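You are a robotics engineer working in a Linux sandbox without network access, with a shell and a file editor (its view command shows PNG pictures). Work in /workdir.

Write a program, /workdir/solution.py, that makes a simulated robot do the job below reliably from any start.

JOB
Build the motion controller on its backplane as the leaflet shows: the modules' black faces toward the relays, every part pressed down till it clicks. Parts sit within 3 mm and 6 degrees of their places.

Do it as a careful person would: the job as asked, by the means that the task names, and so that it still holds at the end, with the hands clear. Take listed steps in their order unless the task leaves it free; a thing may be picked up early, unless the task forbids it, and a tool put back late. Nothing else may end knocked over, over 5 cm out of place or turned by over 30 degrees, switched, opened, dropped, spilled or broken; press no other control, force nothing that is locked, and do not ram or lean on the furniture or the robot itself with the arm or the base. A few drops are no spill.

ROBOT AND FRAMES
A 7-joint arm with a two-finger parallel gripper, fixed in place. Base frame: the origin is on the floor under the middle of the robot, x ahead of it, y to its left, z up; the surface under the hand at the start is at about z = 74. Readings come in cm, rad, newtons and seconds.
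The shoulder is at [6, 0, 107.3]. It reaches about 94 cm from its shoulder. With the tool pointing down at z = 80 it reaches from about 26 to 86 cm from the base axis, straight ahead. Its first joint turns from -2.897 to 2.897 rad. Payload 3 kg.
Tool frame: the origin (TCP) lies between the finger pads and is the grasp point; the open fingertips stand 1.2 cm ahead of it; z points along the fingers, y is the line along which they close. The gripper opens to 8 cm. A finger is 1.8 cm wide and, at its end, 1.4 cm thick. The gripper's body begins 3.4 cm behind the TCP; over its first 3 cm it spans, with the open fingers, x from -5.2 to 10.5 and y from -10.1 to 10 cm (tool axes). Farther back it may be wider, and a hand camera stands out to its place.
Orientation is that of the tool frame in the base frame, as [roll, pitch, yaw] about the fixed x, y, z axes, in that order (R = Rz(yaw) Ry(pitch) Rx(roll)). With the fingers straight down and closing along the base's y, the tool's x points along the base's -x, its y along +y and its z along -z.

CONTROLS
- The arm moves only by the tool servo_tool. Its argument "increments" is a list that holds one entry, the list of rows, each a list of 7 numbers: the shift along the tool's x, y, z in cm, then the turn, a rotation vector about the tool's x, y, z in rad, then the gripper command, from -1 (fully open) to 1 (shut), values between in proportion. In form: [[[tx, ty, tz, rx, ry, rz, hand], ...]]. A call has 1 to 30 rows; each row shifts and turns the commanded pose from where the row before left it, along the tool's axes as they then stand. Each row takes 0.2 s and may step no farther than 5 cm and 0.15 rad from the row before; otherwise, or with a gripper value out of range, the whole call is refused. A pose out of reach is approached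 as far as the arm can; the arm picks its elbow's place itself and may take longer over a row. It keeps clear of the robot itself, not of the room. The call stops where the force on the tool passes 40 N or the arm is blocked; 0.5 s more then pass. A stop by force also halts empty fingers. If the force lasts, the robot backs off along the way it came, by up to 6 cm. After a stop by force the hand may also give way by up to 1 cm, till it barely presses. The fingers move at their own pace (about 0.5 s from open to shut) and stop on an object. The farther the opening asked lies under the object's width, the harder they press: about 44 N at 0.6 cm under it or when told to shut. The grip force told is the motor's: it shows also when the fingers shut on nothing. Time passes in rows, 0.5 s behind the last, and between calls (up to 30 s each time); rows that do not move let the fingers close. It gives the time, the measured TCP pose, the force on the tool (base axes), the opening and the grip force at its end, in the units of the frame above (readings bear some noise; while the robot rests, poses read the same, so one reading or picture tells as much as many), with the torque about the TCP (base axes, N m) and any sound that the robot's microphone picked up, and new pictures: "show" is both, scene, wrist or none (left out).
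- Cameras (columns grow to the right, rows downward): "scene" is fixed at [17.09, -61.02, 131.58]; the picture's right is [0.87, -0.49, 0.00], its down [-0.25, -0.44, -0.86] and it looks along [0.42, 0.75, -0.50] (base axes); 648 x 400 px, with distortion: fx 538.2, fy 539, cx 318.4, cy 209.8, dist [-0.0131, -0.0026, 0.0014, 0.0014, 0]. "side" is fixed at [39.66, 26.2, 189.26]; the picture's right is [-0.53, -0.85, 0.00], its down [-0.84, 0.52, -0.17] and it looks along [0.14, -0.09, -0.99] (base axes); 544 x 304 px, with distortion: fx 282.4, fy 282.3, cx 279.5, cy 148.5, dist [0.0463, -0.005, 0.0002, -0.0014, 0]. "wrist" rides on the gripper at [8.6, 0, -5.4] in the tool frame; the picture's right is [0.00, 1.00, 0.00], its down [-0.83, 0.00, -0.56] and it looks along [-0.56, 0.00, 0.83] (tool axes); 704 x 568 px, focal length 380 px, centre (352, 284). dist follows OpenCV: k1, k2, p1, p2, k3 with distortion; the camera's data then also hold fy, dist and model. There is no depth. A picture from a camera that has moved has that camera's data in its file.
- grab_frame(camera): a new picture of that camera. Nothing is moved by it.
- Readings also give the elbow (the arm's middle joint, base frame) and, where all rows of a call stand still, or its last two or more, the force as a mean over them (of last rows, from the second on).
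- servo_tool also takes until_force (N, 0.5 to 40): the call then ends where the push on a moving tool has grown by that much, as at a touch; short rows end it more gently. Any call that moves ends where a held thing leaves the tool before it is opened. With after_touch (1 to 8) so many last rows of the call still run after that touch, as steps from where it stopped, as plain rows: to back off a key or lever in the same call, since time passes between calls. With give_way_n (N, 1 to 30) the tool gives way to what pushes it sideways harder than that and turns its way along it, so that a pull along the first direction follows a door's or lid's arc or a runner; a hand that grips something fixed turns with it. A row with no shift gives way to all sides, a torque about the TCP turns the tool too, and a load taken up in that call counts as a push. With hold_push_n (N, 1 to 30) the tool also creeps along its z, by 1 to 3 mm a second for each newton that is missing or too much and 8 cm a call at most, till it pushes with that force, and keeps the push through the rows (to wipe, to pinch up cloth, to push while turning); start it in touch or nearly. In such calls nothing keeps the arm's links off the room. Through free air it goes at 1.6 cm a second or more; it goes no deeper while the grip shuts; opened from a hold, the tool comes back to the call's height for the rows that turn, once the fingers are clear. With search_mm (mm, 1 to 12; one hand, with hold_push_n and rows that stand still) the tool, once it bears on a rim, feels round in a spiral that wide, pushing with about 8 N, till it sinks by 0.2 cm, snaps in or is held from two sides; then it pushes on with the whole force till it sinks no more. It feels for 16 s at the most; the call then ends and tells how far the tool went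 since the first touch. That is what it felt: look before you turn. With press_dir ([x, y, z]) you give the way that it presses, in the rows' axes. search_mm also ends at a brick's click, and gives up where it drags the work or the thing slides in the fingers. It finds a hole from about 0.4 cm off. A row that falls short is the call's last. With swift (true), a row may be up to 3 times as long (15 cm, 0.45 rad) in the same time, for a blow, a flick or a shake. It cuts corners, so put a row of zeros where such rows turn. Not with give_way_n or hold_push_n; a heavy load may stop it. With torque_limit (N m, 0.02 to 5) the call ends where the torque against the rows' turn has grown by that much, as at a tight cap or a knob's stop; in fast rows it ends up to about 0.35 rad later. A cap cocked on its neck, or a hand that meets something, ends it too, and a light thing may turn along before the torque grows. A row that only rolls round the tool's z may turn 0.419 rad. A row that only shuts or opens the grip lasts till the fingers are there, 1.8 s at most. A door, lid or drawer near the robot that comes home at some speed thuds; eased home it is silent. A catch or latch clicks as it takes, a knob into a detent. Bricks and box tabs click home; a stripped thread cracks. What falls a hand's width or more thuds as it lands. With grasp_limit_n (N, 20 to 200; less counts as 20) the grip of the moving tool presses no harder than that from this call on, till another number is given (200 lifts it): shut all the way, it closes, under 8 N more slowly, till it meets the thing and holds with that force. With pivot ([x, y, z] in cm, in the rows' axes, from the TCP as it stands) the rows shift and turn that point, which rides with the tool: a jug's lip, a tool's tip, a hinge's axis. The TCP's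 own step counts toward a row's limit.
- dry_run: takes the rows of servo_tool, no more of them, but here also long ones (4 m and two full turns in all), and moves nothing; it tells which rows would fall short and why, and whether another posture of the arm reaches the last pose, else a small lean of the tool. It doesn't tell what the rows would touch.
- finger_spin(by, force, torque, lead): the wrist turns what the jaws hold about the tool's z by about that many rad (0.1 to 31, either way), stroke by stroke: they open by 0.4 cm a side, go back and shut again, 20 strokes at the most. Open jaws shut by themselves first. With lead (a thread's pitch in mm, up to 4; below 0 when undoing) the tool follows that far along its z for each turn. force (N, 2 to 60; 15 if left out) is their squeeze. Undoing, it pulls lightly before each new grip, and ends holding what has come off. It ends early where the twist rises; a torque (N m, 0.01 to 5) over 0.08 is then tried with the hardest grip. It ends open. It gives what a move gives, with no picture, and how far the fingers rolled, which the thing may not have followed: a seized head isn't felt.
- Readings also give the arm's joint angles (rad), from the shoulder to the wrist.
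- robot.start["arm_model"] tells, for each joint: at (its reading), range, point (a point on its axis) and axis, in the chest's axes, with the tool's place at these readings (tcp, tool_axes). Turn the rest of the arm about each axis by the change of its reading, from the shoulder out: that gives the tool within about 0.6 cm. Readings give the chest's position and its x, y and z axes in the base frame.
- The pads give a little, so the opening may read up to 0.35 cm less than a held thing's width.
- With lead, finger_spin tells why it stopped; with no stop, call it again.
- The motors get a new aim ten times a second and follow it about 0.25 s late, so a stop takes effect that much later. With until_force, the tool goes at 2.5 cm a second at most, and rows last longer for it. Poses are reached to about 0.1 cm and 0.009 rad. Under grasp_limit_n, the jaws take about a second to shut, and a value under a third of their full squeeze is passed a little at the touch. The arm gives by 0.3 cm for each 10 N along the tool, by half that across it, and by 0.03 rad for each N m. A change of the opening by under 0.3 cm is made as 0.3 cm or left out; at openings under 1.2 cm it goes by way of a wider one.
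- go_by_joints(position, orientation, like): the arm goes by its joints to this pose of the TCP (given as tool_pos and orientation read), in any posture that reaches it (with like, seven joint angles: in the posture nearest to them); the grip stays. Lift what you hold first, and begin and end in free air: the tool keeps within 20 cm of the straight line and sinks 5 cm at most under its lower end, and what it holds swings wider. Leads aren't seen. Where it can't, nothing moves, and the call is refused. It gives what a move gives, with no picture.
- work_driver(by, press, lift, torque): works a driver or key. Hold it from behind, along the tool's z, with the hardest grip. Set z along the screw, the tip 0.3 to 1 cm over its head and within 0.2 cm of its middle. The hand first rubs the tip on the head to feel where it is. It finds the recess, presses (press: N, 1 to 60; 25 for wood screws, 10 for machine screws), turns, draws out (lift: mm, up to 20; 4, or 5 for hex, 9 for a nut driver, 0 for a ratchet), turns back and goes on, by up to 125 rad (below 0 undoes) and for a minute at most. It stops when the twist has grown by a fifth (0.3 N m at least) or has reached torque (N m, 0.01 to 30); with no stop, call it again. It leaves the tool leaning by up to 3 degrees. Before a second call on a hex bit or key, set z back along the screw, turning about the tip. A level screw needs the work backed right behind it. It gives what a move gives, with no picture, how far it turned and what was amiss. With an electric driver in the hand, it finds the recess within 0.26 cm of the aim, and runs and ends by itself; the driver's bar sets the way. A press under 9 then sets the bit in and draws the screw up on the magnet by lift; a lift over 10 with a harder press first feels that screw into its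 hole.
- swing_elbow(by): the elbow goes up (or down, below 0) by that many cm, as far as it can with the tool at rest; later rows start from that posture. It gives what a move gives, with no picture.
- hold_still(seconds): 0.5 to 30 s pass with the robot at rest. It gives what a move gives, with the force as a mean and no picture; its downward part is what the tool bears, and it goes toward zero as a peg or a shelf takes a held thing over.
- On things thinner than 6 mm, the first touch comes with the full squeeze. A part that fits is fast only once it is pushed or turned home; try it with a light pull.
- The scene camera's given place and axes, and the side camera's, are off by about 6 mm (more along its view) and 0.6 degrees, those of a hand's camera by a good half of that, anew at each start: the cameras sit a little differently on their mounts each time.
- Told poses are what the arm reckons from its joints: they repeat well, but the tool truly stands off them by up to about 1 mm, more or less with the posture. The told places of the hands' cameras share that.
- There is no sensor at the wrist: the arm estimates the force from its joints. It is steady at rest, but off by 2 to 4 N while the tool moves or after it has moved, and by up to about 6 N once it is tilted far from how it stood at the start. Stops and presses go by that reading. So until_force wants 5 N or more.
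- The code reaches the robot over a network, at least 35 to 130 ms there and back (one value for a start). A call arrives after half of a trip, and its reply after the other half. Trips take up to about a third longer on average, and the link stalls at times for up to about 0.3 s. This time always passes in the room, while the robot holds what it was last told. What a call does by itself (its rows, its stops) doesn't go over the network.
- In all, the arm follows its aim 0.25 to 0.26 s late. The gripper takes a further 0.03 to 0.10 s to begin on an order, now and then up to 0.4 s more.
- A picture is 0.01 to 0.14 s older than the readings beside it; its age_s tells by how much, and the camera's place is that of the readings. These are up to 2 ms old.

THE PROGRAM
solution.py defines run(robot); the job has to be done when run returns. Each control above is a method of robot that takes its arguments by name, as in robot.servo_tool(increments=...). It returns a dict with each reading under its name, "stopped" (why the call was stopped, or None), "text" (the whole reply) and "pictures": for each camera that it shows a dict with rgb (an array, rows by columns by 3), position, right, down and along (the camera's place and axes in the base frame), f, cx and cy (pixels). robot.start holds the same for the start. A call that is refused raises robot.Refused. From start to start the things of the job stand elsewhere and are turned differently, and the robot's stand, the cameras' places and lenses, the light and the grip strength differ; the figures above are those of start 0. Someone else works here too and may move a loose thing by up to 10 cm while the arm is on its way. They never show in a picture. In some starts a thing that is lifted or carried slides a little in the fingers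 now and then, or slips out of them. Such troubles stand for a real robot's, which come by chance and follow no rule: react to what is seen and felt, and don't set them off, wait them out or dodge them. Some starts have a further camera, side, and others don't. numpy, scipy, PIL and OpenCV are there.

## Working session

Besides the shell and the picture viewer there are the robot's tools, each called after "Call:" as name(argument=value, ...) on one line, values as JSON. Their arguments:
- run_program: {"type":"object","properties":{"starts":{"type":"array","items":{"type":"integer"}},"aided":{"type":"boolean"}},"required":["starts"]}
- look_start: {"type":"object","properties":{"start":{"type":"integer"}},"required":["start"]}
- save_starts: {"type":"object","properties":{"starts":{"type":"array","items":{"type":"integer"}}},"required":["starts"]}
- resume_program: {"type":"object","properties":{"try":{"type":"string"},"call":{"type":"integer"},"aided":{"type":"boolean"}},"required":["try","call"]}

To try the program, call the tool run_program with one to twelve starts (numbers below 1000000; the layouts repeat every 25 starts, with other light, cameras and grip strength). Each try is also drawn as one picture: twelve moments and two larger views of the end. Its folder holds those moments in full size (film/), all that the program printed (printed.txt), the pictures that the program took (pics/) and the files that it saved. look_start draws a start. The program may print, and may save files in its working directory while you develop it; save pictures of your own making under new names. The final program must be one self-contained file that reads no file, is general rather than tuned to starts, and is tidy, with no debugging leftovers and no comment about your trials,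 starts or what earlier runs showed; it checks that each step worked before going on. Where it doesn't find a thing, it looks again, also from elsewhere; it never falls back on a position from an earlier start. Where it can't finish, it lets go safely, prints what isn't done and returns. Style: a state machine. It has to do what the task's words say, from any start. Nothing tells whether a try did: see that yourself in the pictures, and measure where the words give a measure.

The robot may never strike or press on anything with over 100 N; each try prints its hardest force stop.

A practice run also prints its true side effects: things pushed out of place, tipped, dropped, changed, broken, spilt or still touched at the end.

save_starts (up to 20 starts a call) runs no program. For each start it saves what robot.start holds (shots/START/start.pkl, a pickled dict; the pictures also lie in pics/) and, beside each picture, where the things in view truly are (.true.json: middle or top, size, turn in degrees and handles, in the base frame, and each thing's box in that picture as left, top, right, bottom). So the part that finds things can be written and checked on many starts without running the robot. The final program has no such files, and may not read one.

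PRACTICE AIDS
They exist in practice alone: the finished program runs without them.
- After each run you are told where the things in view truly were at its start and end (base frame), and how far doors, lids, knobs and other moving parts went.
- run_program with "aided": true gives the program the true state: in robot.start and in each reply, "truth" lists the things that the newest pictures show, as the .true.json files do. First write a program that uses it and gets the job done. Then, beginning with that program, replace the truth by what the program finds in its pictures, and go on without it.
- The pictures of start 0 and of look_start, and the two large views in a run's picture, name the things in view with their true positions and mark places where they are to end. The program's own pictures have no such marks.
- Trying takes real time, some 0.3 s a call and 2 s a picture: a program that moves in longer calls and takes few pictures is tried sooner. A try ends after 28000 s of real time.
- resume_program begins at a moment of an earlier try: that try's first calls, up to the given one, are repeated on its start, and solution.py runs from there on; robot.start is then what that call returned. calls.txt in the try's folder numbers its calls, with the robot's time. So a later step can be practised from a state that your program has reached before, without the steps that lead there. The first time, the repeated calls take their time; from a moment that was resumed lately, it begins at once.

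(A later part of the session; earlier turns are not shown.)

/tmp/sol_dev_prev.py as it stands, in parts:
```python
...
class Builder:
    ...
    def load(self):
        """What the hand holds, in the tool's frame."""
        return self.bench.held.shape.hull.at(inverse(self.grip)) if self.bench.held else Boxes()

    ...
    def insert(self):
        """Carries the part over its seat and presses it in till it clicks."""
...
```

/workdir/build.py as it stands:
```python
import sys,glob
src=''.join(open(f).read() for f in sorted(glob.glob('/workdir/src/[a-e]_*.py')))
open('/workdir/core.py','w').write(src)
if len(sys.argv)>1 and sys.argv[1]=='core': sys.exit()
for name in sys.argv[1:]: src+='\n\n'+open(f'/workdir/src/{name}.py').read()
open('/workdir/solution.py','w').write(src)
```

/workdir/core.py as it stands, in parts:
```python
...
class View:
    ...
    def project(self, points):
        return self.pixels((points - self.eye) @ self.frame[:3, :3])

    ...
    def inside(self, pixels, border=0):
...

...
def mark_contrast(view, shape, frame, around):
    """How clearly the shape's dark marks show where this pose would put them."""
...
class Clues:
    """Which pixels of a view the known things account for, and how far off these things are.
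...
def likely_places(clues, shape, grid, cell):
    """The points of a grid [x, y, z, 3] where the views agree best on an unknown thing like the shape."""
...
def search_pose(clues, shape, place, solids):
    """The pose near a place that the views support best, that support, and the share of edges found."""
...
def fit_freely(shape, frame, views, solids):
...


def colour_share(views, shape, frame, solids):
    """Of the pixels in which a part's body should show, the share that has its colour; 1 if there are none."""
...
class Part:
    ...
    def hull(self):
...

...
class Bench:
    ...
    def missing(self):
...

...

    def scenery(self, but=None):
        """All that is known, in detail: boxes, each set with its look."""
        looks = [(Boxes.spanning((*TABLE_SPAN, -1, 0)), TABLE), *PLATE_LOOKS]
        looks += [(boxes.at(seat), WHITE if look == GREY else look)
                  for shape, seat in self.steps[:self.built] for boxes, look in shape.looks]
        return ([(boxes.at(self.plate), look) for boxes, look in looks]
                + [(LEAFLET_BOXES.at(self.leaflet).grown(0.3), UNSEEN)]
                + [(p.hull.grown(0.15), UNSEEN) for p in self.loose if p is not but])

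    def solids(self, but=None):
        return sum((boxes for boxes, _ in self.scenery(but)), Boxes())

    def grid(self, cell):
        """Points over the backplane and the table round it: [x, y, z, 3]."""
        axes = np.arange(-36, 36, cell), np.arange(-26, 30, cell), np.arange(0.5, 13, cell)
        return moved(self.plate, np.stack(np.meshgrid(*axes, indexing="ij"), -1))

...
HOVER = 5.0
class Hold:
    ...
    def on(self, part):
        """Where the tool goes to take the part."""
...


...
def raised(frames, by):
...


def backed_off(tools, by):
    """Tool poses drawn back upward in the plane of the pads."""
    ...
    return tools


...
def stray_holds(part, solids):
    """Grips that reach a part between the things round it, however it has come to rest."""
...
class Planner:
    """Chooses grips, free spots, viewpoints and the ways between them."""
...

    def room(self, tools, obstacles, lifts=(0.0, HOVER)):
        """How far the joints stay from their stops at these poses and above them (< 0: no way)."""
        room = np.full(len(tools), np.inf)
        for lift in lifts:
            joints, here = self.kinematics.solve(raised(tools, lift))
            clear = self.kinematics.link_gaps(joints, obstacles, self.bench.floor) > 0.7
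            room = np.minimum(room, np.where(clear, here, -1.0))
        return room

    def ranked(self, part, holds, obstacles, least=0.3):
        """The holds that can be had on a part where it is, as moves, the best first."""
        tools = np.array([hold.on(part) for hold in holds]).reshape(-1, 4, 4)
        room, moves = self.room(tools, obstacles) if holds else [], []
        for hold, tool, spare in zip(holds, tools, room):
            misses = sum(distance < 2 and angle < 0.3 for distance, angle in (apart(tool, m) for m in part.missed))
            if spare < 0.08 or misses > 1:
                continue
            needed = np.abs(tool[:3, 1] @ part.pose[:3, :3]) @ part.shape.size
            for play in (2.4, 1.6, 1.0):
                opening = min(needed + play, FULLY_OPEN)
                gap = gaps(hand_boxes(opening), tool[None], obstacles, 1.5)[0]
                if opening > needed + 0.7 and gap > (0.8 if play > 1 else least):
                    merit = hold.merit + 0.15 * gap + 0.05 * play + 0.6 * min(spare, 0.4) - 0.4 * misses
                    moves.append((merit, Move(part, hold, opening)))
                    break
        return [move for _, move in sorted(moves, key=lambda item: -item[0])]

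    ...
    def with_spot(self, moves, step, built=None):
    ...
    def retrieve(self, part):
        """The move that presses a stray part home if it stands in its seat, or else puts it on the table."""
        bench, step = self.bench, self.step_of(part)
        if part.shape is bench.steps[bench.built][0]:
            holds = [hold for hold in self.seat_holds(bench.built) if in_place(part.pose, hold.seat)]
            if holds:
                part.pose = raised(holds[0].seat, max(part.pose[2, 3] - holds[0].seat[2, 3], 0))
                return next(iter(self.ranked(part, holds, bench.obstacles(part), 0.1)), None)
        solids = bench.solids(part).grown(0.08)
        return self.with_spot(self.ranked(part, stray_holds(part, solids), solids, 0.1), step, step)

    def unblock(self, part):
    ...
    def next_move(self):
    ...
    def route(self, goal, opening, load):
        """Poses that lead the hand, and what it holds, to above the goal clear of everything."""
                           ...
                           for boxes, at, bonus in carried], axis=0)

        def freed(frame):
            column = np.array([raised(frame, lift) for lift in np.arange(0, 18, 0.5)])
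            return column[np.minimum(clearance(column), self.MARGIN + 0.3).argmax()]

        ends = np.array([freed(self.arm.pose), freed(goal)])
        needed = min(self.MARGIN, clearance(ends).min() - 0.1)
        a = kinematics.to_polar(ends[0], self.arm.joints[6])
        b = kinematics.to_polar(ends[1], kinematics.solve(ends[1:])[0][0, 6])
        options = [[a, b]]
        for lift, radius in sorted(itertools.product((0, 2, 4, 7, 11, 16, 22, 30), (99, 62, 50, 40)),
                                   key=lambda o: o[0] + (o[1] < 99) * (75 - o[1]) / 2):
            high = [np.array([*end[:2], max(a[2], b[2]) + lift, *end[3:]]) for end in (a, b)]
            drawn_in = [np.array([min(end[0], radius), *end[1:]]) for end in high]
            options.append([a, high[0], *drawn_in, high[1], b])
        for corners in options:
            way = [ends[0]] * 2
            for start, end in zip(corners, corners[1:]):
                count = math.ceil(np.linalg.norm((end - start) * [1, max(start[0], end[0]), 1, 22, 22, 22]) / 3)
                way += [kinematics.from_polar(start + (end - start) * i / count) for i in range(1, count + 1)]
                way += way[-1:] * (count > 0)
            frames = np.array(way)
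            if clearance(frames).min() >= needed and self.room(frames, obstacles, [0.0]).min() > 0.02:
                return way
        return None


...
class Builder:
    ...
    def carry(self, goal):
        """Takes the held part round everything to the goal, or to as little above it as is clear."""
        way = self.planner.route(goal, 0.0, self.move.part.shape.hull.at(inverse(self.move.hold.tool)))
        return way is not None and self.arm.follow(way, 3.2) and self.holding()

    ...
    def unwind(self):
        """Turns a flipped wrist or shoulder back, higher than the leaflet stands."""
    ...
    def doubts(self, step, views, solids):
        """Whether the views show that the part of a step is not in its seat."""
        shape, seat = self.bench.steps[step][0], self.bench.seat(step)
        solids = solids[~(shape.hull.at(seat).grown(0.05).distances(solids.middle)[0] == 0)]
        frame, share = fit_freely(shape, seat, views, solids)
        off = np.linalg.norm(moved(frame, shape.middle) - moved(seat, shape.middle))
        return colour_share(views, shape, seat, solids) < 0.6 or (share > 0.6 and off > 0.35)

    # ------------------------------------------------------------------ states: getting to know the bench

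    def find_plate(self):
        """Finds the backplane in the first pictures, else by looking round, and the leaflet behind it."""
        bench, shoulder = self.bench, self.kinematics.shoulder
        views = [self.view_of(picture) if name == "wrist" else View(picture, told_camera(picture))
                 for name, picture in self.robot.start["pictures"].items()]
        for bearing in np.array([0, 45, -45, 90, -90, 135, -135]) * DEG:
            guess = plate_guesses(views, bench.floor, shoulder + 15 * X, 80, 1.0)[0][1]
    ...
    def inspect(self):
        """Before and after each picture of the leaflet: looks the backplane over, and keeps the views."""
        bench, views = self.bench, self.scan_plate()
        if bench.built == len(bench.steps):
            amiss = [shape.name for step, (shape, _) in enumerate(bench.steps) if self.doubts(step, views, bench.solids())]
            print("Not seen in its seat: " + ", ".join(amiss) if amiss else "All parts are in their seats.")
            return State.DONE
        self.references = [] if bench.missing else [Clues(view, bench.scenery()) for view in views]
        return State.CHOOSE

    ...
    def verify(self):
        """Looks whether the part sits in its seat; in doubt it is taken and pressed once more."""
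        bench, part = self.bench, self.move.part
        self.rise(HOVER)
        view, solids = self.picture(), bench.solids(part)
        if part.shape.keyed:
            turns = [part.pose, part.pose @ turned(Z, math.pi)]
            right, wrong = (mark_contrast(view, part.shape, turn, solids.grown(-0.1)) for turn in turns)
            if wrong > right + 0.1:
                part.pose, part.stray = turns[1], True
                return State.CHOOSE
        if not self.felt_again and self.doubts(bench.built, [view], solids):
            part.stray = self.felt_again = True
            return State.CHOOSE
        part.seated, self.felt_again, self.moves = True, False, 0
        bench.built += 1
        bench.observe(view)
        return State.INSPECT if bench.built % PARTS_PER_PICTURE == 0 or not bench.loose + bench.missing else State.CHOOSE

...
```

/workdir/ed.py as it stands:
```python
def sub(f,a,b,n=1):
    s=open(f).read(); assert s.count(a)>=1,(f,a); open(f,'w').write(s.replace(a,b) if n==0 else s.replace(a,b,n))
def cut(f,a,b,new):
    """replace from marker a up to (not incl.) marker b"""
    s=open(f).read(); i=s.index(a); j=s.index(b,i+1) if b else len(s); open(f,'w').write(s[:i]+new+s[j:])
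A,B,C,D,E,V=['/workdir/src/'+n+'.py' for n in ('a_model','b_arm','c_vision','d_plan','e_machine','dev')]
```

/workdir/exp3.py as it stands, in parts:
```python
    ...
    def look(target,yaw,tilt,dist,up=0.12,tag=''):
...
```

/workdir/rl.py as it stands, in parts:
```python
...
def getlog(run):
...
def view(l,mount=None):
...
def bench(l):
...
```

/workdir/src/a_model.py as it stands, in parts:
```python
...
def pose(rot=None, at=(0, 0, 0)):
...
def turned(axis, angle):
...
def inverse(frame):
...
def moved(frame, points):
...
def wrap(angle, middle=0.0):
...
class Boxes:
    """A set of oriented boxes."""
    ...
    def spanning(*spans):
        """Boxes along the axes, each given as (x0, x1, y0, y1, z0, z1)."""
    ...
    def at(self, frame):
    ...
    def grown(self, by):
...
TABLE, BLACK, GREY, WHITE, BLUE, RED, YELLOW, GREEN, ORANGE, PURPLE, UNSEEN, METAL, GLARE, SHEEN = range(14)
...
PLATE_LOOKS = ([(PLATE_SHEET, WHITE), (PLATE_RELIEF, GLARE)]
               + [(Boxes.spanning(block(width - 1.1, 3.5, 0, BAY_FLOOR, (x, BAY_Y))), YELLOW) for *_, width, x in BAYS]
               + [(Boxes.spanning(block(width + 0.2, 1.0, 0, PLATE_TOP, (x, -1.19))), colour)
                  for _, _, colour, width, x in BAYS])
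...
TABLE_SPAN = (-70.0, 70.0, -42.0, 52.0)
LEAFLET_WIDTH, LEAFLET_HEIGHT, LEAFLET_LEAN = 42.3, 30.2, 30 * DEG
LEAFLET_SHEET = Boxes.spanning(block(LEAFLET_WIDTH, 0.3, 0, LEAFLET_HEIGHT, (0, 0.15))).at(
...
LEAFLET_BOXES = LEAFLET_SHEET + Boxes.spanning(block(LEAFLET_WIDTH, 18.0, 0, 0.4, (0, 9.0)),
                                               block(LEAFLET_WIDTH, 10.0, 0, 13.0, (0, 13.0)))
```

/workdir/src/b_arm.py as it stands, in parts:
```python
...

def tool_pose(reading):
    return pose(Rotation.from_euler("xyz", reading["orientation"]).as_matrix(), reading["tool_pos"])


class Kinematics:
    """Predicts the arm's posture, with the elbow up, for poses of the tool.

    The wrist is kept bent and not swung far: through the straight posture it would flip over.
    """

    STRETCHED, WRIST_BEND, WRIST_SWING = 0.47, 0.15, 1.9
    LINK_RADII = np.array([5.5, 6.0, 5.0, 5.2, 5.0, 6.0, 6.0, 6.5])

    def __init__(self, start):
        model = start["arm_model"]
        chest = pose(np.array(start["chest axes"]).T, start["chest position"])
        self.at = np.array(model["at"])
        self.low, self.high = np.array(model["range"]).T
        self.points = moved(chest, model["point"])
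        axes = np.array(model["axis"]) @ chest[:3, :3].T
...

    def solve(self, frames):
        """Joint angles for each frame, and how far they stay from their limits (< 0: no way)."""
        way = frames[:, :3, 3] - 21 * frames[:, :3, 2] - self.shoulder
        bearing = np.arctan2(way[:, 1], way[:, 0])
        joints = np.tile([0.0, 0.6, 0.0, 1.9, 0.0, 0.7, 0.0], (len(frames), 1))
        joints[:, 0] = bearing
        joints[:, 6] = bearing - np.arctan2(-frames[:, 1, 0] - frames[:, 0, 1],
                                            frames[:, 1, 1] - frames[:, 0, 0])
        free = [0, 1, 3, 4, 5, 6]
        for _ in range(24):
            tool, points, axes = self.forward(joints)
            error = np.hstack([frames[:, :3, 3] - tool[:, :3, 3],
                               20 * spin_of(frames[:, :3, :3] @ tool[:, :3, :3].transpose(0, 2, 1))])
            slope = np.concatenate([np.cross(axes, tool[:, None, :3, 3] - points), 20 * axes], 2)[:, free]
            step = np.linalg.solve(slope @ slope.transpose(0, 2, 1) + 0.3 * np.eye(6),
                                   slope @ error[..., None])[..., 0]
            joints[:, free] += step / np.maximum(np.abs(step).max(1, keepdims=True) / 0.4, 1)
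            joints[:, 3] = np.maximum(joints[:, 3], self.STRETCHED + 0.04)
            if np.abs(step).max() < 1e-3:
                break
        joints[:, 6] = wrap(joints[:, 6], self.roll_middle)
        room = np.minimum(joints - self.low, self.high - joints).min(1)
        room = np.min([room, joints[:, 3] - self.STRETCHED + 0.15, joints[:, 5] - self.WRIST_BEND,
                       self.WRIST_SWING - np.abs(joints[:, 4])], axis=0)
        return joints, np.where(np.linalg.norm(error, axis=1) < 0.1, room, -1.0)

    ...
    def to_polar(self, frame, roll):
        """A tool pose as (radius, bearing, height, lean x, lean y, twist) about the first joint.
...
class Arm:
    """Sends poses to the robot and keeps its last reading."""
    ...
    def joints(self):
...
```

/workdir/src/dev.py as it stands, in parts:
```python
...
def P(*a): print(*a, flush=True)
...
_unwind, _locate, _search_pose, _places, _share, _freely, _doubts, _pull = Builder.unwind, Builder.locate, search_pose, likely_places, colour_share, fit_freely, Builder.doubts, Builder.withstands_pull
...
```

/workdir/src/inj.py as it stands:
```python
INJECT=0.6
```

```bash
            self.move.target = self.planner.spot(self.move, self.planner.step_of(part))
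            if self.move.target is None or self.moves > self.MOST_MOVES:
                return self.fail(f"found no place for the {part.shape.name}")
            return State.SET_DOWN
        if part.stray:
            part.lose()
        elif part.pose is not None:
            part.range = math.inf
            self.scan(part.middle, 0.8 * self.moves, 10 * DEG, 22)
            if part.pose is not None and len(part.missed) > 1:
                self.locate(part, part.middle, [], 0.25)
        return State.CHOOSE

    # ------------------------------------------------------------------ states: finding a part again

    def search_near(self):
        """Looks for the missing parts where they were last."""
        self.views = []
        for turn, part in itertools.product((0, 1.4), self.bench.missing):
            if part.pose is None and part.last_place is not None:
                place = np.array([*part.last_place[:2], self.bench.floor + 1])
                self.views += self.scan(place, turn + 0.7 * self.searches, 12 * DEG, 32)
        return State.SEARCH_PLATE if self.bench.missing else State.CHOOSE

    def search_plate(self):
        """Looks for them on the backplane and against other things."""
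        self.views += self.scan_plate()
        self.find_strays(0.2)
        return State.SEARCH_TABLE if self.bench.missing else State.CHOOSE

    def search_table(self):
        """Looks for them all over the table."""
        bench = self.bench
        for x, y in TABLE_PLACES:
            if bench.missing:
                self.views += self.scan(moved(bench.plate, [x, y, 0]), 0.5 - 1.7 * self.searches, 12 * DEG,
                                        34 - 4 * self.searches)
        self.find_strays(0.1 / (1 + self.searches))
        self.searches += 1
        if bench.missing and self.searches == self.MOST_SEARCHES:
            return self.fail("not found: " + ", ".join(p.shape.name for p in bench.missing))
        return State.CHOOSE

    def give_up(self):
        """Puts down what is held, draws the hand back and tells what is left."""
        bench, arm = self.bench, self.arm
        print(f"Not done, since {self.trouble}. Still to be put in:",
              ", ".join(shape.name for shape, _ in bench.steps[bench.built:]))
        if bench.held:
            places = bench.spots()
            places = places[bench.obstacles().distances(places).min(0) > 8]
            for place in sorted(places, key=lambda p: np.linalg.norm(p - arm.pose[:3, 3]))[:1]:
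                self.carry(pose(arm.pose[:3, :3], place + 10 * Z))
            arm.creep(raised(arm.pose, bench.floor - arm.pose[2, 3]), 6)
            self.let_go(arm.pose @ inverse(self.move.hold.tool), 2.4)
        self.rise(8.0)
        return State.DONE


def run(robot):
    Builder(robot).run()
EOF
cat > src/dev.py <<'EOF'
import pickle, time as _time, traceback
np.set_printoptions(precision=2, suppress=True, linewidth=200)
LOG = []
STOP_AT = globals().get('STOP_AT', 99)
INJECT = globals().get('INJECT', 0)
_step, _picture, _send = Builder.step, Builder.picture, Arm.send
CUR = {'calls': 0, 'inj': {}}
def P(*a): print(*a, flush=True)
def step(self, state):
    CUR['state'] = state.name; CUR['b'] = self
    if self.bench.built >= STOP_AT and state is State.CHOOSE and not self.bench.missing: return State.DONE
    t = _time.process_time()
    if state is State.APPROACH:
        m = self.move; g = m.grip_pose
        P('  MOVE', m.part.shape.name, 'SEAT' if m.hold.seat is not None else 'STRAY' if m.part.stray else 'turn' if (m.hold.up != m.part.up).any() else 'shift', m.part.middle, m.part.up, 'tilt %.0f roll %.0f skew %.0f open %.1f merit %.2f' % (np.degrees(np.arcsin(g[2, 0])), np.degrees(np.arcsin(g[2, 1])), np.degrees(np.linalg.norm(m.hold.skew)), m.opening, m.hold.merit), '->', m.target[:3, 3])
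    if state is State.ALIGN and INJECT:
        k = self.bench.built; rng = CUR.setdefault('rng', np.random.default_rng(int(abs(self.bench.plate[:3, 3].sum()) * 1e4)))
        if k not in CUR['inj']:
            CUR['inj'][k] = 1
            if rng.random() < INJECT:
                goal = self.move.target @ self.move.hold.tool; h = self.move.part.shape.plug + rng.uniform(1, 5)
                goal = shifted([*rng.normal(0, 1.3, 2), h]) @ goal @ pose(spin(rng.normal(0, .1, 3)))
                if self.carry(goal):
                    self.arm.open_to(min(self.move.hold.width + 2.4, 8)); P('  INJECT', self.move.part.shape.name, 'h %.1f' % h)
                return State.RECOVER
    out = _step(self, state)
    P('[%d] t=%.0f c=%d %s -> %s (%.1fs)' % (self.bench.built, self.arm.reading['time'], CUR['calls'], state.name, out.name, _time.process_time() - t))
    if state is State.SURVEY:
        P('plate', self.bench.plate[:3, 3], 'mount', self.mount[:3, 3], 'leaflet', (inverse(self.bench.plate) @ self.bench.leaflet)[:2, 3], 'missing', [p.shape.name for p in self.bench.missing])
    return out
def picture(self):
    b = self.bench
    snap = pickle.dumps(([(p.pose, p.range, p.votes, p.seated, p.stray) for p in b.parts], b.plate, b.leaflet, b.built, b.bare))
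    v = _picture(self)
    LOG.append(dict(state=CUR['state'], tool=v.tool, width=self.arm.width, mount=self.mount, tint=v.tint, snap=snap, call=CUR['calls'], joints=self.arm.joints,
                    held=None, focus=b.parts.index(self.move.part) if self.move else None, close=CUR.get('close'),
                    target=self.move.target if self.move else None, truth=CUR.get('truth')))
    P('    pic', len(LOG) - 1, CUR['state'])
    return v
def send(self, rows, **o):
    ok = _send(self, rows, **o); r = self.reading
    if r['stopped'] or r.get('heard') or o:
        P('    c%d' % CUR['calls'], {k: v for k, v in o.items() if k != 'press_dir'}, r['tool_pos'], 'F', r['wrist_force'], 'w', r['width'], r.get('heard', ''), r.get('the tool went since the first touch', ''), (r['stopped'] or '')[:110])
    for l in r['text'].split('\n'):
        if 'out of reach' in l: P('    SHORT', l[:170], self.joints)
    return ok
def logged(name):
    f = getattr(Builder, name)
    def g(self, goal, *a):
        ok = f(self, goal, *a)
        if not ok: P('    FLY failed', name, self.arm.pose[:3, 3], goal[:3, 3], self.arm.joints, 'w', self.arm.width)
        return ok
    setattr(Builder, name, g)
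logged('carry'); logged('travel')
_unwind, _locate, _search_pose, _places, _share, _freely, _doubts, _pull = Builder.unwind, Builder.locate, search_pose, likely_places, colour_share, fit_freely, Builder.doubts, Builder.withstands_pull
def unwind(self):
    a = self.arm.joints; _unwind(self); P('    UNWIND', a, self.arm.joints)
def locate(self, *a):
    CUR['close'] = 1; out = _locate(self, *a); CUR['close'] = None; return out
def search_pose(clues, shape, place, solids):
    out = _search_pose(clues, shape, place, solids); b = CUR['b'].bench
    if out[0] is not None:
        m = moved(out[0], shape.middle); tr = [t for l in LOG[-3:] for t in l['truth'] or [] if np.allclose(t['size'], shape.size, atol=.11)]
        tr = min(tr, key=lambda t: np.linalg.norm(t['centre'] - m), default=None)
        P('    LOCATE', shape.name, 'support %.2f share %.2f' % out[1:], moved(inverse(b.plate), m), 'sky', out[0][2, :3], tr and 'err %.2f tilt %s/%.0f' % (np.linalg.norm(tr['centre'] - m), tr.get('tilt'), np.degrees(np.arccos(out[0][2, 2]))))
    return out
def likely_places(clues, shape, grid, cell):
    out = _places(clues, shape, grid, cell)
    P('    PLACES', shape.name, [(round(float(v), 1), moved(inverse(CUR['b'].bench.plate), p).round(1).tolist()) for v, p in out[:3]]); return out
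def doubts(self, step, views, solids):
    shape, seat = self.bench.steps[step][0], self.bench.seat(step)
    out = _doubts(self, step, views, solids)
    s = solids[~(shape.hull.at(seat).grown(0.05).distances(solids.middle)[0] == 0)]
    f, e = fit_freely(shape, seat, views, s)
    P('    SEATCHECK', 'DOUBT' if out else 'ok', step, len(views), 'colour %.2f edges %.2f off %.2f' % (colour_share(views, shape, seat, s), e, np.linalg.norm(moved(f, shape.middle) - moved(seat, shape.middle))),
      'marks %.2f %.2f' % tuple(mark_contrast(views[0], shape, t, s.grown(-.1)) for t in (seat, seat @ turned(Z, math.pi))) if shape.keyed else '')
    return out
def withstands_pull(self):
    out = _pull(self); P('    PULL', out); return out
Builder.step, Builder.picture, Arm.send, Builder.unwind, Builder.locate, Builder.doubts, Builder.withstands_pull = step, picture, send, unwind, locate, doubts, withstands_pull
class Spy:
    def __init__(self, r): self.r = r; self.start = r.start; self.Refused = r.Refused
    def __getattr__(self, n):
        f = getattr(self.r, n)
        def g(**k):
            CUR['calls'] += 1; out = f(**k)
            if n == 'grab_frame': CUR['truth'] = out.get('truth')
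            return out
        return g
_run = run
def run(robot):
    import sys
    t = _time.time()
    try: _run(Spy(robot))
    except Exception: traceback.print_exc(file=sys.stdout)
    pickle.dump(LOG, open('log.pkl', 'wb'))
    b = CUR['b']
    print('.' * 3000 + '\nRESULT built', b.bench.built, b.trouble, 'sim %.0f real %.0f' % (b.arm.reading['time'], _time.time() - t))
EOF
echo "INJECT=0.6" > src/inj.py
python3 - <<'EOF'
import sys; sys.path.insert(0,'/workdir')
from ed import *
sub('/workdir/rl.py',"for p,(a,r,v,s) in zip(b.parts,ps): p.pose,p.range,p.votes,p.seated=a,r,v,s","for p,(a,r,v,s,*st) in zip(b.parts,ps): p.pose,p.range,p.votes,p.seated,p.stray=a,r,v,s,bool(st and st[0])")
EOF
python3 build.py inj dev && python3 -m pyflakes core.py 2>&1 | head; ls *.py | tr '\n' ' '
```

```text
python3.13: No module named pyflakes
ba.py build.py col.py core.py drops.py ed.py exp1.py exp2.py exp3.py exp4.py he.py lib0.py meas.py rl.py solution.py t_find.py t_held.py t_lab.py t_lbl.py t_mem.py t_mem2.py t_mem3.py t_mem4.py t_plate.py t_stray.py vw.py 
```

```bash
cd /workdir && cat > /tmp/e3.py <<'EOF'
import sys; sys.path.insert(0,'/workdir')
from ed import *
cut(D,"    def scenery(self","    def solids(",'''    def scenery(self, but=None):
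        """All that is known, in detail: boxes, each set with its look.  Grey tops count as light."""
        looks = [(boxes.at(self.plate), look) for boxes, look in [(TABLE_SLAB, TABLE), *PLATE_LOOKS]]
        looks += [(boxes.at(part.pose), WHITE if look == GREY else look)
                  for part in self.parts if part.seated and part is not but for boxes, look in part.shape.looks]
        looks += [(part.hull.grown(0.15), UNSEEN) for part in self.loose if part is not but]
        return looks + [(LEAFLET_BOXES.at(self.leaflet).grown(0.3), UNSEEN)]

''')
sub(D,'''    def grid(self, cell):''','''    def doubts(self, part, views):
        """Whether the views show that a part is not where it is thought to be."""
        solids = self.solids(part)
        frame, share = fit_freely(part.shape, part.pose, views, solids)
        off = np.linalg.norm(moved(frame, part.shape.middle) - part.middle)
        return colour_share(views, part.shape, part.pose, solids) < 0.6 or (share > 0.6 and off > 0.35)

    def grid(self, cell):''')
sub(A,"LEAFLET_WIDTH, LEAFLET_HEIGHT, LEAFLET_LEAN =","TABLE_SLAB = Boxes.spanning((*TABLE_SPAN, -1, 0))\nLEAFLET_WIDTH, LEAFLET_HEIGHT, LEAFLET_LEAN =")
cut(E,"    def doubts(self","    # ------------------------------------------------------------------ states: getting","")
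sub(E,"amiss = [shape.name for step, (shape, _) in enumerate(bench.steps) if self.doubts(step, views, bench.solids())]","amiss = [part.shape.name for part in bench.parts if bench.doubts(part, views)]")
sub(E,"self.doubts(bench.built, [view], solids)","bench.doubts(part, [view])")
cut(V,"def doubts(self","def withstands_pull",'''def doubts(self, part, views):
    shape, seat = part.shape, part.pose
    out = _doubts(self, part, views); s = self.solids(part)
    f, e = fit_freely(shape, seat, views, s)
    P('    SEATCHECK', 'DOUBT' if out else 'ok', shape.name, len(views), 'colour %.2f edges %.2f off %.2f' % (colour_share(views, shape, seat, s), e, np.linalg.norm(moved(f, shape.middle) - moved(seat, shape.middle))),
      'marks %.2f %.2f' % tuple(mark_contrast(views[0], shape, t, s.grown(-.1)) for t in (seat, seat @ turned(Z, math.pi))) if shape.keyed else '')
    return out
''')
sub(V,"Builder.doubts","Bench.doubts",0)
EOF
python3 /tmp/e3.py; python3 build.py inj dev; cat > t_seat.py <<'EOF'
from rl import *
import collections,sys
R=collections.defaultdict(list)
for r in sorted(glob.glob('/workdir/runs/012*')):
    L=getlog(r.split('/')[-1])
    for l in L:
        if l['state']!='VERIFY': continue
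        b=bench(l); p=b.parts[l['focus']]; v=view(l); s=b.solids(p)
        f,e=fit_freely(p.shape,p.pose,[v],s); off=np.linalg.norm(moved(f,p.shape.middle)-p.middle)
        m=[mark_contrast(v,p.shape,t,s.grown(-.1)) for t in (p.pose,p.pose@turned(Z,math.pi))]
        R[p.shape.name].append((colour_share([v],p.shape,p.pose,s),e,off,m[0]-m[1]))
for k,v in R.items():
    v=np.array(v); print(k.ljust(22),len(v),'colour min %.2f edges min %.2f off max %.2f marks min %.2f med %.2f'%(v[:,0].min(),v[:,1].min(),v[:,2].max(),v[:,3].min(),np.median(v[:,3])))
EOF
python3 t_seat.py; cat > /tmp/h.py <<'EOF'
import sys; sys.path.insert(0,'/workdir')
from rl import *
import time
for run,s in (('012_start35',10),('010_start25',0)):
    L=getlog(run); S=[i for i,l in enumerate(L) if l['state']=='SEARCH'][-24:]
    b=bench(L[S[-1]]); P=b.plate[:3,3]
    idx=[i for i in S if view(L[i]).inside(view(L[i]).project(P),30)]
    part=b.missing[0]; sc=b.scenery(part); CL=[Clues(view(L[i]),sc) for i in idx]
    CL2=[Clues(view(L[i]),sc,CL) for i in idx[:1]]; print(CL2[0].unchanged.mean())
    pl=likely_places(CL,part.shape,b.grid(.6),.6); f,su,sh=search_pose(CL,part.shape,pl[0][1],b.solids(part)); print(su,sh)
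    part.pose,part.stray=f,True
    st=pickle.load(open(f'/workdir/shots/{s}/start.pkl','rb'))
    class R: start=st
    pn=Planner(Arm(R),Kinematics(st),b); t=time.time()
    H=stray_holds(part,b.solids(part).grown(.08)); print(len(H),time.time()-t)
    m=pn.next_move(); print(time.time()-t)
    if m: print(m.hold.merit,m.hold.up,m.hold.skew,m.opening,(inverse(b.plate)@m.grip_pose),m.target[:3,3], pn.route(backed_off(m.grip_pose,5),m.opening,Boxes()) is not None)
EOF
python3 /tmp/h.py
```

```text
supply module          10 colour min 0.94 edges min 0.77 off max 0.08 marks min 0.33 med 0.36
processor module       10 colour min 0.99 edges min 0.91 off max 0.07 marks min 0.27 med 0.34
input module           10 colour min 1.00 edges min 0.89 off max 0.09 marks min 0.34 med 0.36
output module          10 colour min 0.89 edges min 0.90 off max 0.12 marks min 0.34 med 0.36
safety module          10 colour min 0.91 edges min 0.94 off max 0.19 marks min 0.34 med 0.35
axis module            10 colour min 0.89 edges min 0.90 off max 0.13 marks min 0.34 med 0.35
blue terminal block    9 colour min 0.72 edges min 0.85 off max 0.29 marks min 0.00 med 0.00
memory block           8 colour min 1.00 edges min 0.80 off max 0.23 marks min 0.00 med 0.00
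white terminal block   8 colour min 1.00 edges min 0.88 off max 0.16 marks min 0.00 med 0.00
red terminal block     8 colour min 0.79 edges min 0.82 off max 0.21 marks min 0.00 med 0.00
yellow terminal block  8 colour min 0.80 edges min 0.89 off max 0.19 marks min 0.00 med 0.00
green terminal block   8 colour min 0.76 edges min 0.70 off max 0.15 marks min 0.00 med 0.00
relay                  24 colour min 0.67 edges min 0.65 off max 0.44 marks min 0.00 med 0.00
fuse carrier           14 colour min 0.72 edges min 0.79 off max 0.22 marks min 0.00 med 0.00
0.8472261123559539
0.5324183702468872 0.8917050691244239
24 1.1620266437530518
2.4540975093841553
1.10578448033271 [0. 0. 1.] [ 0. -0.  0.] 2.3999999999999995 [[ 0.32 -0.95  0.01  7.23]
 [-0.95 -0.32  0.   -6.13]
 [ 0.   -0.01 -1.    3.53]
 [ 0.    0.    0.    1.  ]] [ 41.36 -48.99  73.92] True
0.8585697423175416
0.4023399820766256 0.8556701030927835
9 5.274123191833496
10.537426471710205
```

```bash
cd /workdir && python3 - <<'EOF'
import sys; sys.path.insert(0,'/workdir')
from ed import *
sub(D,"< 0.6 or (share > 0.6 and off > 0.35)","< 0.45 or (share > 0.6 and off > 0.6)")
EOF
python3 build.py inj dev; cat > /tmp/h.py <<'EOF'
import sys; sys.path.insert(0,'/workdir')
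from rl import *
import time
for run,s in (('010_start25',0),):
    L=getlog(run); S=[i for i,l in enumerate(L) if l['state']=='SEARCH'][-24:]
    b=bench(L[S[-1]]); P=b.plate[:3,3]
    idx=[i for i in S if view(L[i]).inside(view(L[i]).project(P),30)]
    part=b.missing[0]; sc=b.scenery(part); CL=[Clues(view(L[i]),sc) for i in idx]
    pl=likely_places(CL,part.shape,b.grid(.6),.6); f,su,sh=search_pose(CL,part.shape,pl[0][1],b.solids(part)); print(su,sh)
    part.pose,part.stray=f,True; print(inverse(b.plate)@f, b.plate)
    st=pickle.load(open(f'/workdir/shots/{s}/start.pkl','rb'))
    class R: start=st
    pn=Planner(Arm(R),Kinematics(st),b); t=time.time(); so=b.solids(part).grown(.08)
    H=stray_holds(part,so); print(len(H),time.time()-t)
    for h in H:
        T=h.on(part); J,rm=pn.kinematics.solve(T[None]); print('%.2f'%h.merit,h.up,h.skew,(inverse(b.plate)@T)[:3,1:].T.ravel(),J[0],rm,pn.room(T[None],so))
    M=pn.ranked(part,H,so,.1); print(len(M))
    pickle.dump((b,part),open('/tmp/s25.pkl','wb'))
EOF
python3 /tmp/h.py
```

```text
0.4023399820766256 0.8556701030927835
[[ 0.99  0.11 -0.11 10.41]
 [ 0.16 -0.73  0.66 -3.05]
 [-0.01 -0.67 -0.74  3.39]
 [ 0.    0.    0.    1.  ]] [[-0.    1.   -0.   60.58]
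 [-1.   -0.   -0.   16.95]
 [-0.    0.    1.   74.02]
 [ 0.    0.    0.    1.  ]]
9 5.173888206481934
0.96 [-0. -0. -1.] [-0.  0. -0.] [ 0.99  0.16 -0.01 -0.05  0.25 -0.97 10.21 -1.93  2.31] [ 0.06  0.55  0.    2.38 -0.36 -0.06 -2.88] [-1.] [-1.]
0.49 [-0. -0. -1.] [0.   0.18 0.19] [ 0.99 -0.1  -0.01  0.02  0.26 -0.97 10.11 -2.18  2.59] [ 0.01  0.55  0.    2.32 -0.91  0.02 -2.12] [-0.13] [-0.13]
0.85 [-0. -0. -1.] [-0.  0. -0.] [ 0.99  0.16 -0.01 -0.09  0.49 -0.87 10.22 -1.99  2.29] [ 0.1   0.63  0.    2.47 -0.08 -0.49 -3.11] [-0.64] [-0.64]
0.24 [-0. -0. -1.] [0.   0.18 0.19] [ 0.99 -0.1  -0.01  0.04  0.5  -0.87 10.16 -1.77  3.48] [ 0.25  0.6   0.    2.46  0.39 -0.45 -3.18] [-0.6] [-0.6]
0.66 [-0. -0. -1.] [-0.  0. -0.] [ 0.99  0.16 -0.01 -0.12  0.7  -0.71 10.26 -2.17  3.12] [ 0.1   0.76  0.    2.49 -0.06 -0.89 -3.13] [-1.04] [-1.04]
0.18 [-0. -0. -1.] [-0.   -0.18 -0.19] [ 0.91  0.41 -0.01 -0.3   0.64 -0.71 10.4  -2.13  3.12] [0.11 0.51 0.   2.27 2.61 0.45 0.27] [-0.71] [-0.71]
0.23 [-0. -0. -1.] [ 0.  0. -0.] [-0.99 -0.16  0.01 -0.12  0.7  -0.71 10.15 -1.47  3.77] [ 0.1   0.74  0.    2.48 -0.06 -0.86  0.01] [-1.01] [-1.01]
0.85 [-0. -0. -1.] [ 0.  0. -0.] [-0.99 -0.16  0.01 -0.09  0.49 -0.87 10.22 -1.99  2.29] [ 0.1   0.63  0.    2.47 -0.08 -0.48  0.03] [-0.63] [-0.63]
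0.24 [-0. -0. -1.] [0.   0.18 0.19] [-0.99  0.1   0.01  0.04  0.5  -0.87 10.16 -1.77  3.48] [ 0.25  0.6   0.    2.46  0.39 -0.45 -0.04] [-0.6] [-0.6]
0
```

```bash
cd /workdir && cat > /tmp/e4.py <<'EOF'
import sys; sys.path.insert(0,'/workdir')
from ed import *
sub(B,'''    The wrist is kept bent and not swung far: through the straight posture it would flip over.
''','''    As a rule the wrist is kept bent and not swung far: through the straight posture it may flip over.
''')
sub(B,"    STRETCHED, WRIST_BEND, WRIST_SWING = 0.47, 0.15, 1.9\n","    STRETCHED, WRIST_SWING = 0.47, 1.9\n")
sub(B,"def tool_pose(reading):","WRIST_BEND, ANY_BEND = 0.15, -math.pi\n\n\ndef tool_pose(reading):")
sub(B,"    def solve(self, frames):","    def solve(self, frames, bend=WRIST_BEND):")
sub(B,'''        joints[:, 6] = wrap(joints[:, 6], self.roll_middle)
''','''        flipped = np.abs(wrap(joints[:, 4])) > self.WRIST_SWING
        joints[flipped, 4:] = joints[flipped, 4:] * [1, -1, 1] + [math.pi, 0, math.pi]
        joints[:, 4], joints[:, 6] = wrap(joints[:, 4]), wrap(joints[:, 6], self.roll_middle)
''')
sub(B,"joints[:, 5] - self.WRIST_BEND,","joints[:, 5] - bend,")
sub(D,"    def room(self, tools, obstacles, lifts=(0.0, HOVER)):","    def room(self, tools, obstacles, lifts=(0.0, HOVER), bend=WRIST_BEND):")
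sub(D,"self.kinematics.solve(raised(tools, lift))","self.kinematics.solve(raised(tools, lift), bend)")
sub(D,"def ranked(self, part, holds, obstacles, least=0.3):","def ranked(self, part, holds, obstacles, least=0.3, bend=WRIST_BEND):")
sub(D,"room, moves = self.room(tools, obstacles) if holds else [], []","room, moves = self.room(tools, obstacles, bend=bend) if holds else [], []")
sub(D,'''        return self.with_spot(self.ranked(part, stray_holds(part, solids), solids, 0.1), step, step)
''','''        holds = stray_holds(part, solids)
        moves = self.ranked(part, holds, solids, 0.1)
        if not moves or moves[0].hold.merit < 0.4:
            moves = self.ranked(part, holds, solids, 0.1, ANY_BEND)
        return self.with_spot(moves, step, step)
''')
sub(D,'''        a = kinematics.to_polar(ends[0], self.arm.joints[6])
        b = kinematics.to_polar(ends[1], kinematics.solve(ends[1:])[0][0, 6])
''','''        joints = kinematics.solve(ends)[0]
        bend = WRIST_BEND if joints[:, 5].min() > WRIST_BEND + 0.03 else ANY_BEND
        a, b = kinematics.to_polar(ends[0], self.arm.joints[6]), kinematics.to_polar(ends[1], joints[1, 6])
''')
sub(D,"self.room(frames, obstacles, [0.0]).min() > 0.02","self.room(frames, obstacles, [0.0], bend).min() > 0.02")
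sub(E,'''        way = self.planner.route(goal, 0.0, self.move''','''        if abs(self.arm.joints[4]) > 2.2:
            self.unwind()
        way = self.planner.route(goal, 0.0, self.move''')
EOF
python3 /tmp/e4.py; python3 build.py inj dev; cat > /tmp/h.py <<'EOF'
import sys; sys.path.insert(0,'/workdir')
from rl import *
b,part=pickle.load(open('/tmp/s25.pkl','rb'))
st=pickle.load(open(f'/workdir/shots/0/start.pkl','rb'))
class R: start=st
pn=Planner(Arm(R),Kinematics(st),b)
m=pn.next_move()
print(m.hold.merit,m.hold.up,m.hold.skew,m.opening,(inverse(b.plate)@m.grip_pose),m.target[:3,3], pn.route(backed_off(m.grip_pose,5),m.opening,Boxes()) is not None)
EOF
python3 /tmp/h.py
```

```text
0.845335063938005 [-0. -0. -1.] [ 0.  0. -0.] 2.400000000000002 [[ 0.13 -0.99 -0.09 10.22]
 [-0.86 -0.16  0.49 -1.99]
 [-0.5   0.01 -0.87  2.29]
 [ 0.    0.    0.    1.  ]] [68.55 -3.06 77.12] True
```

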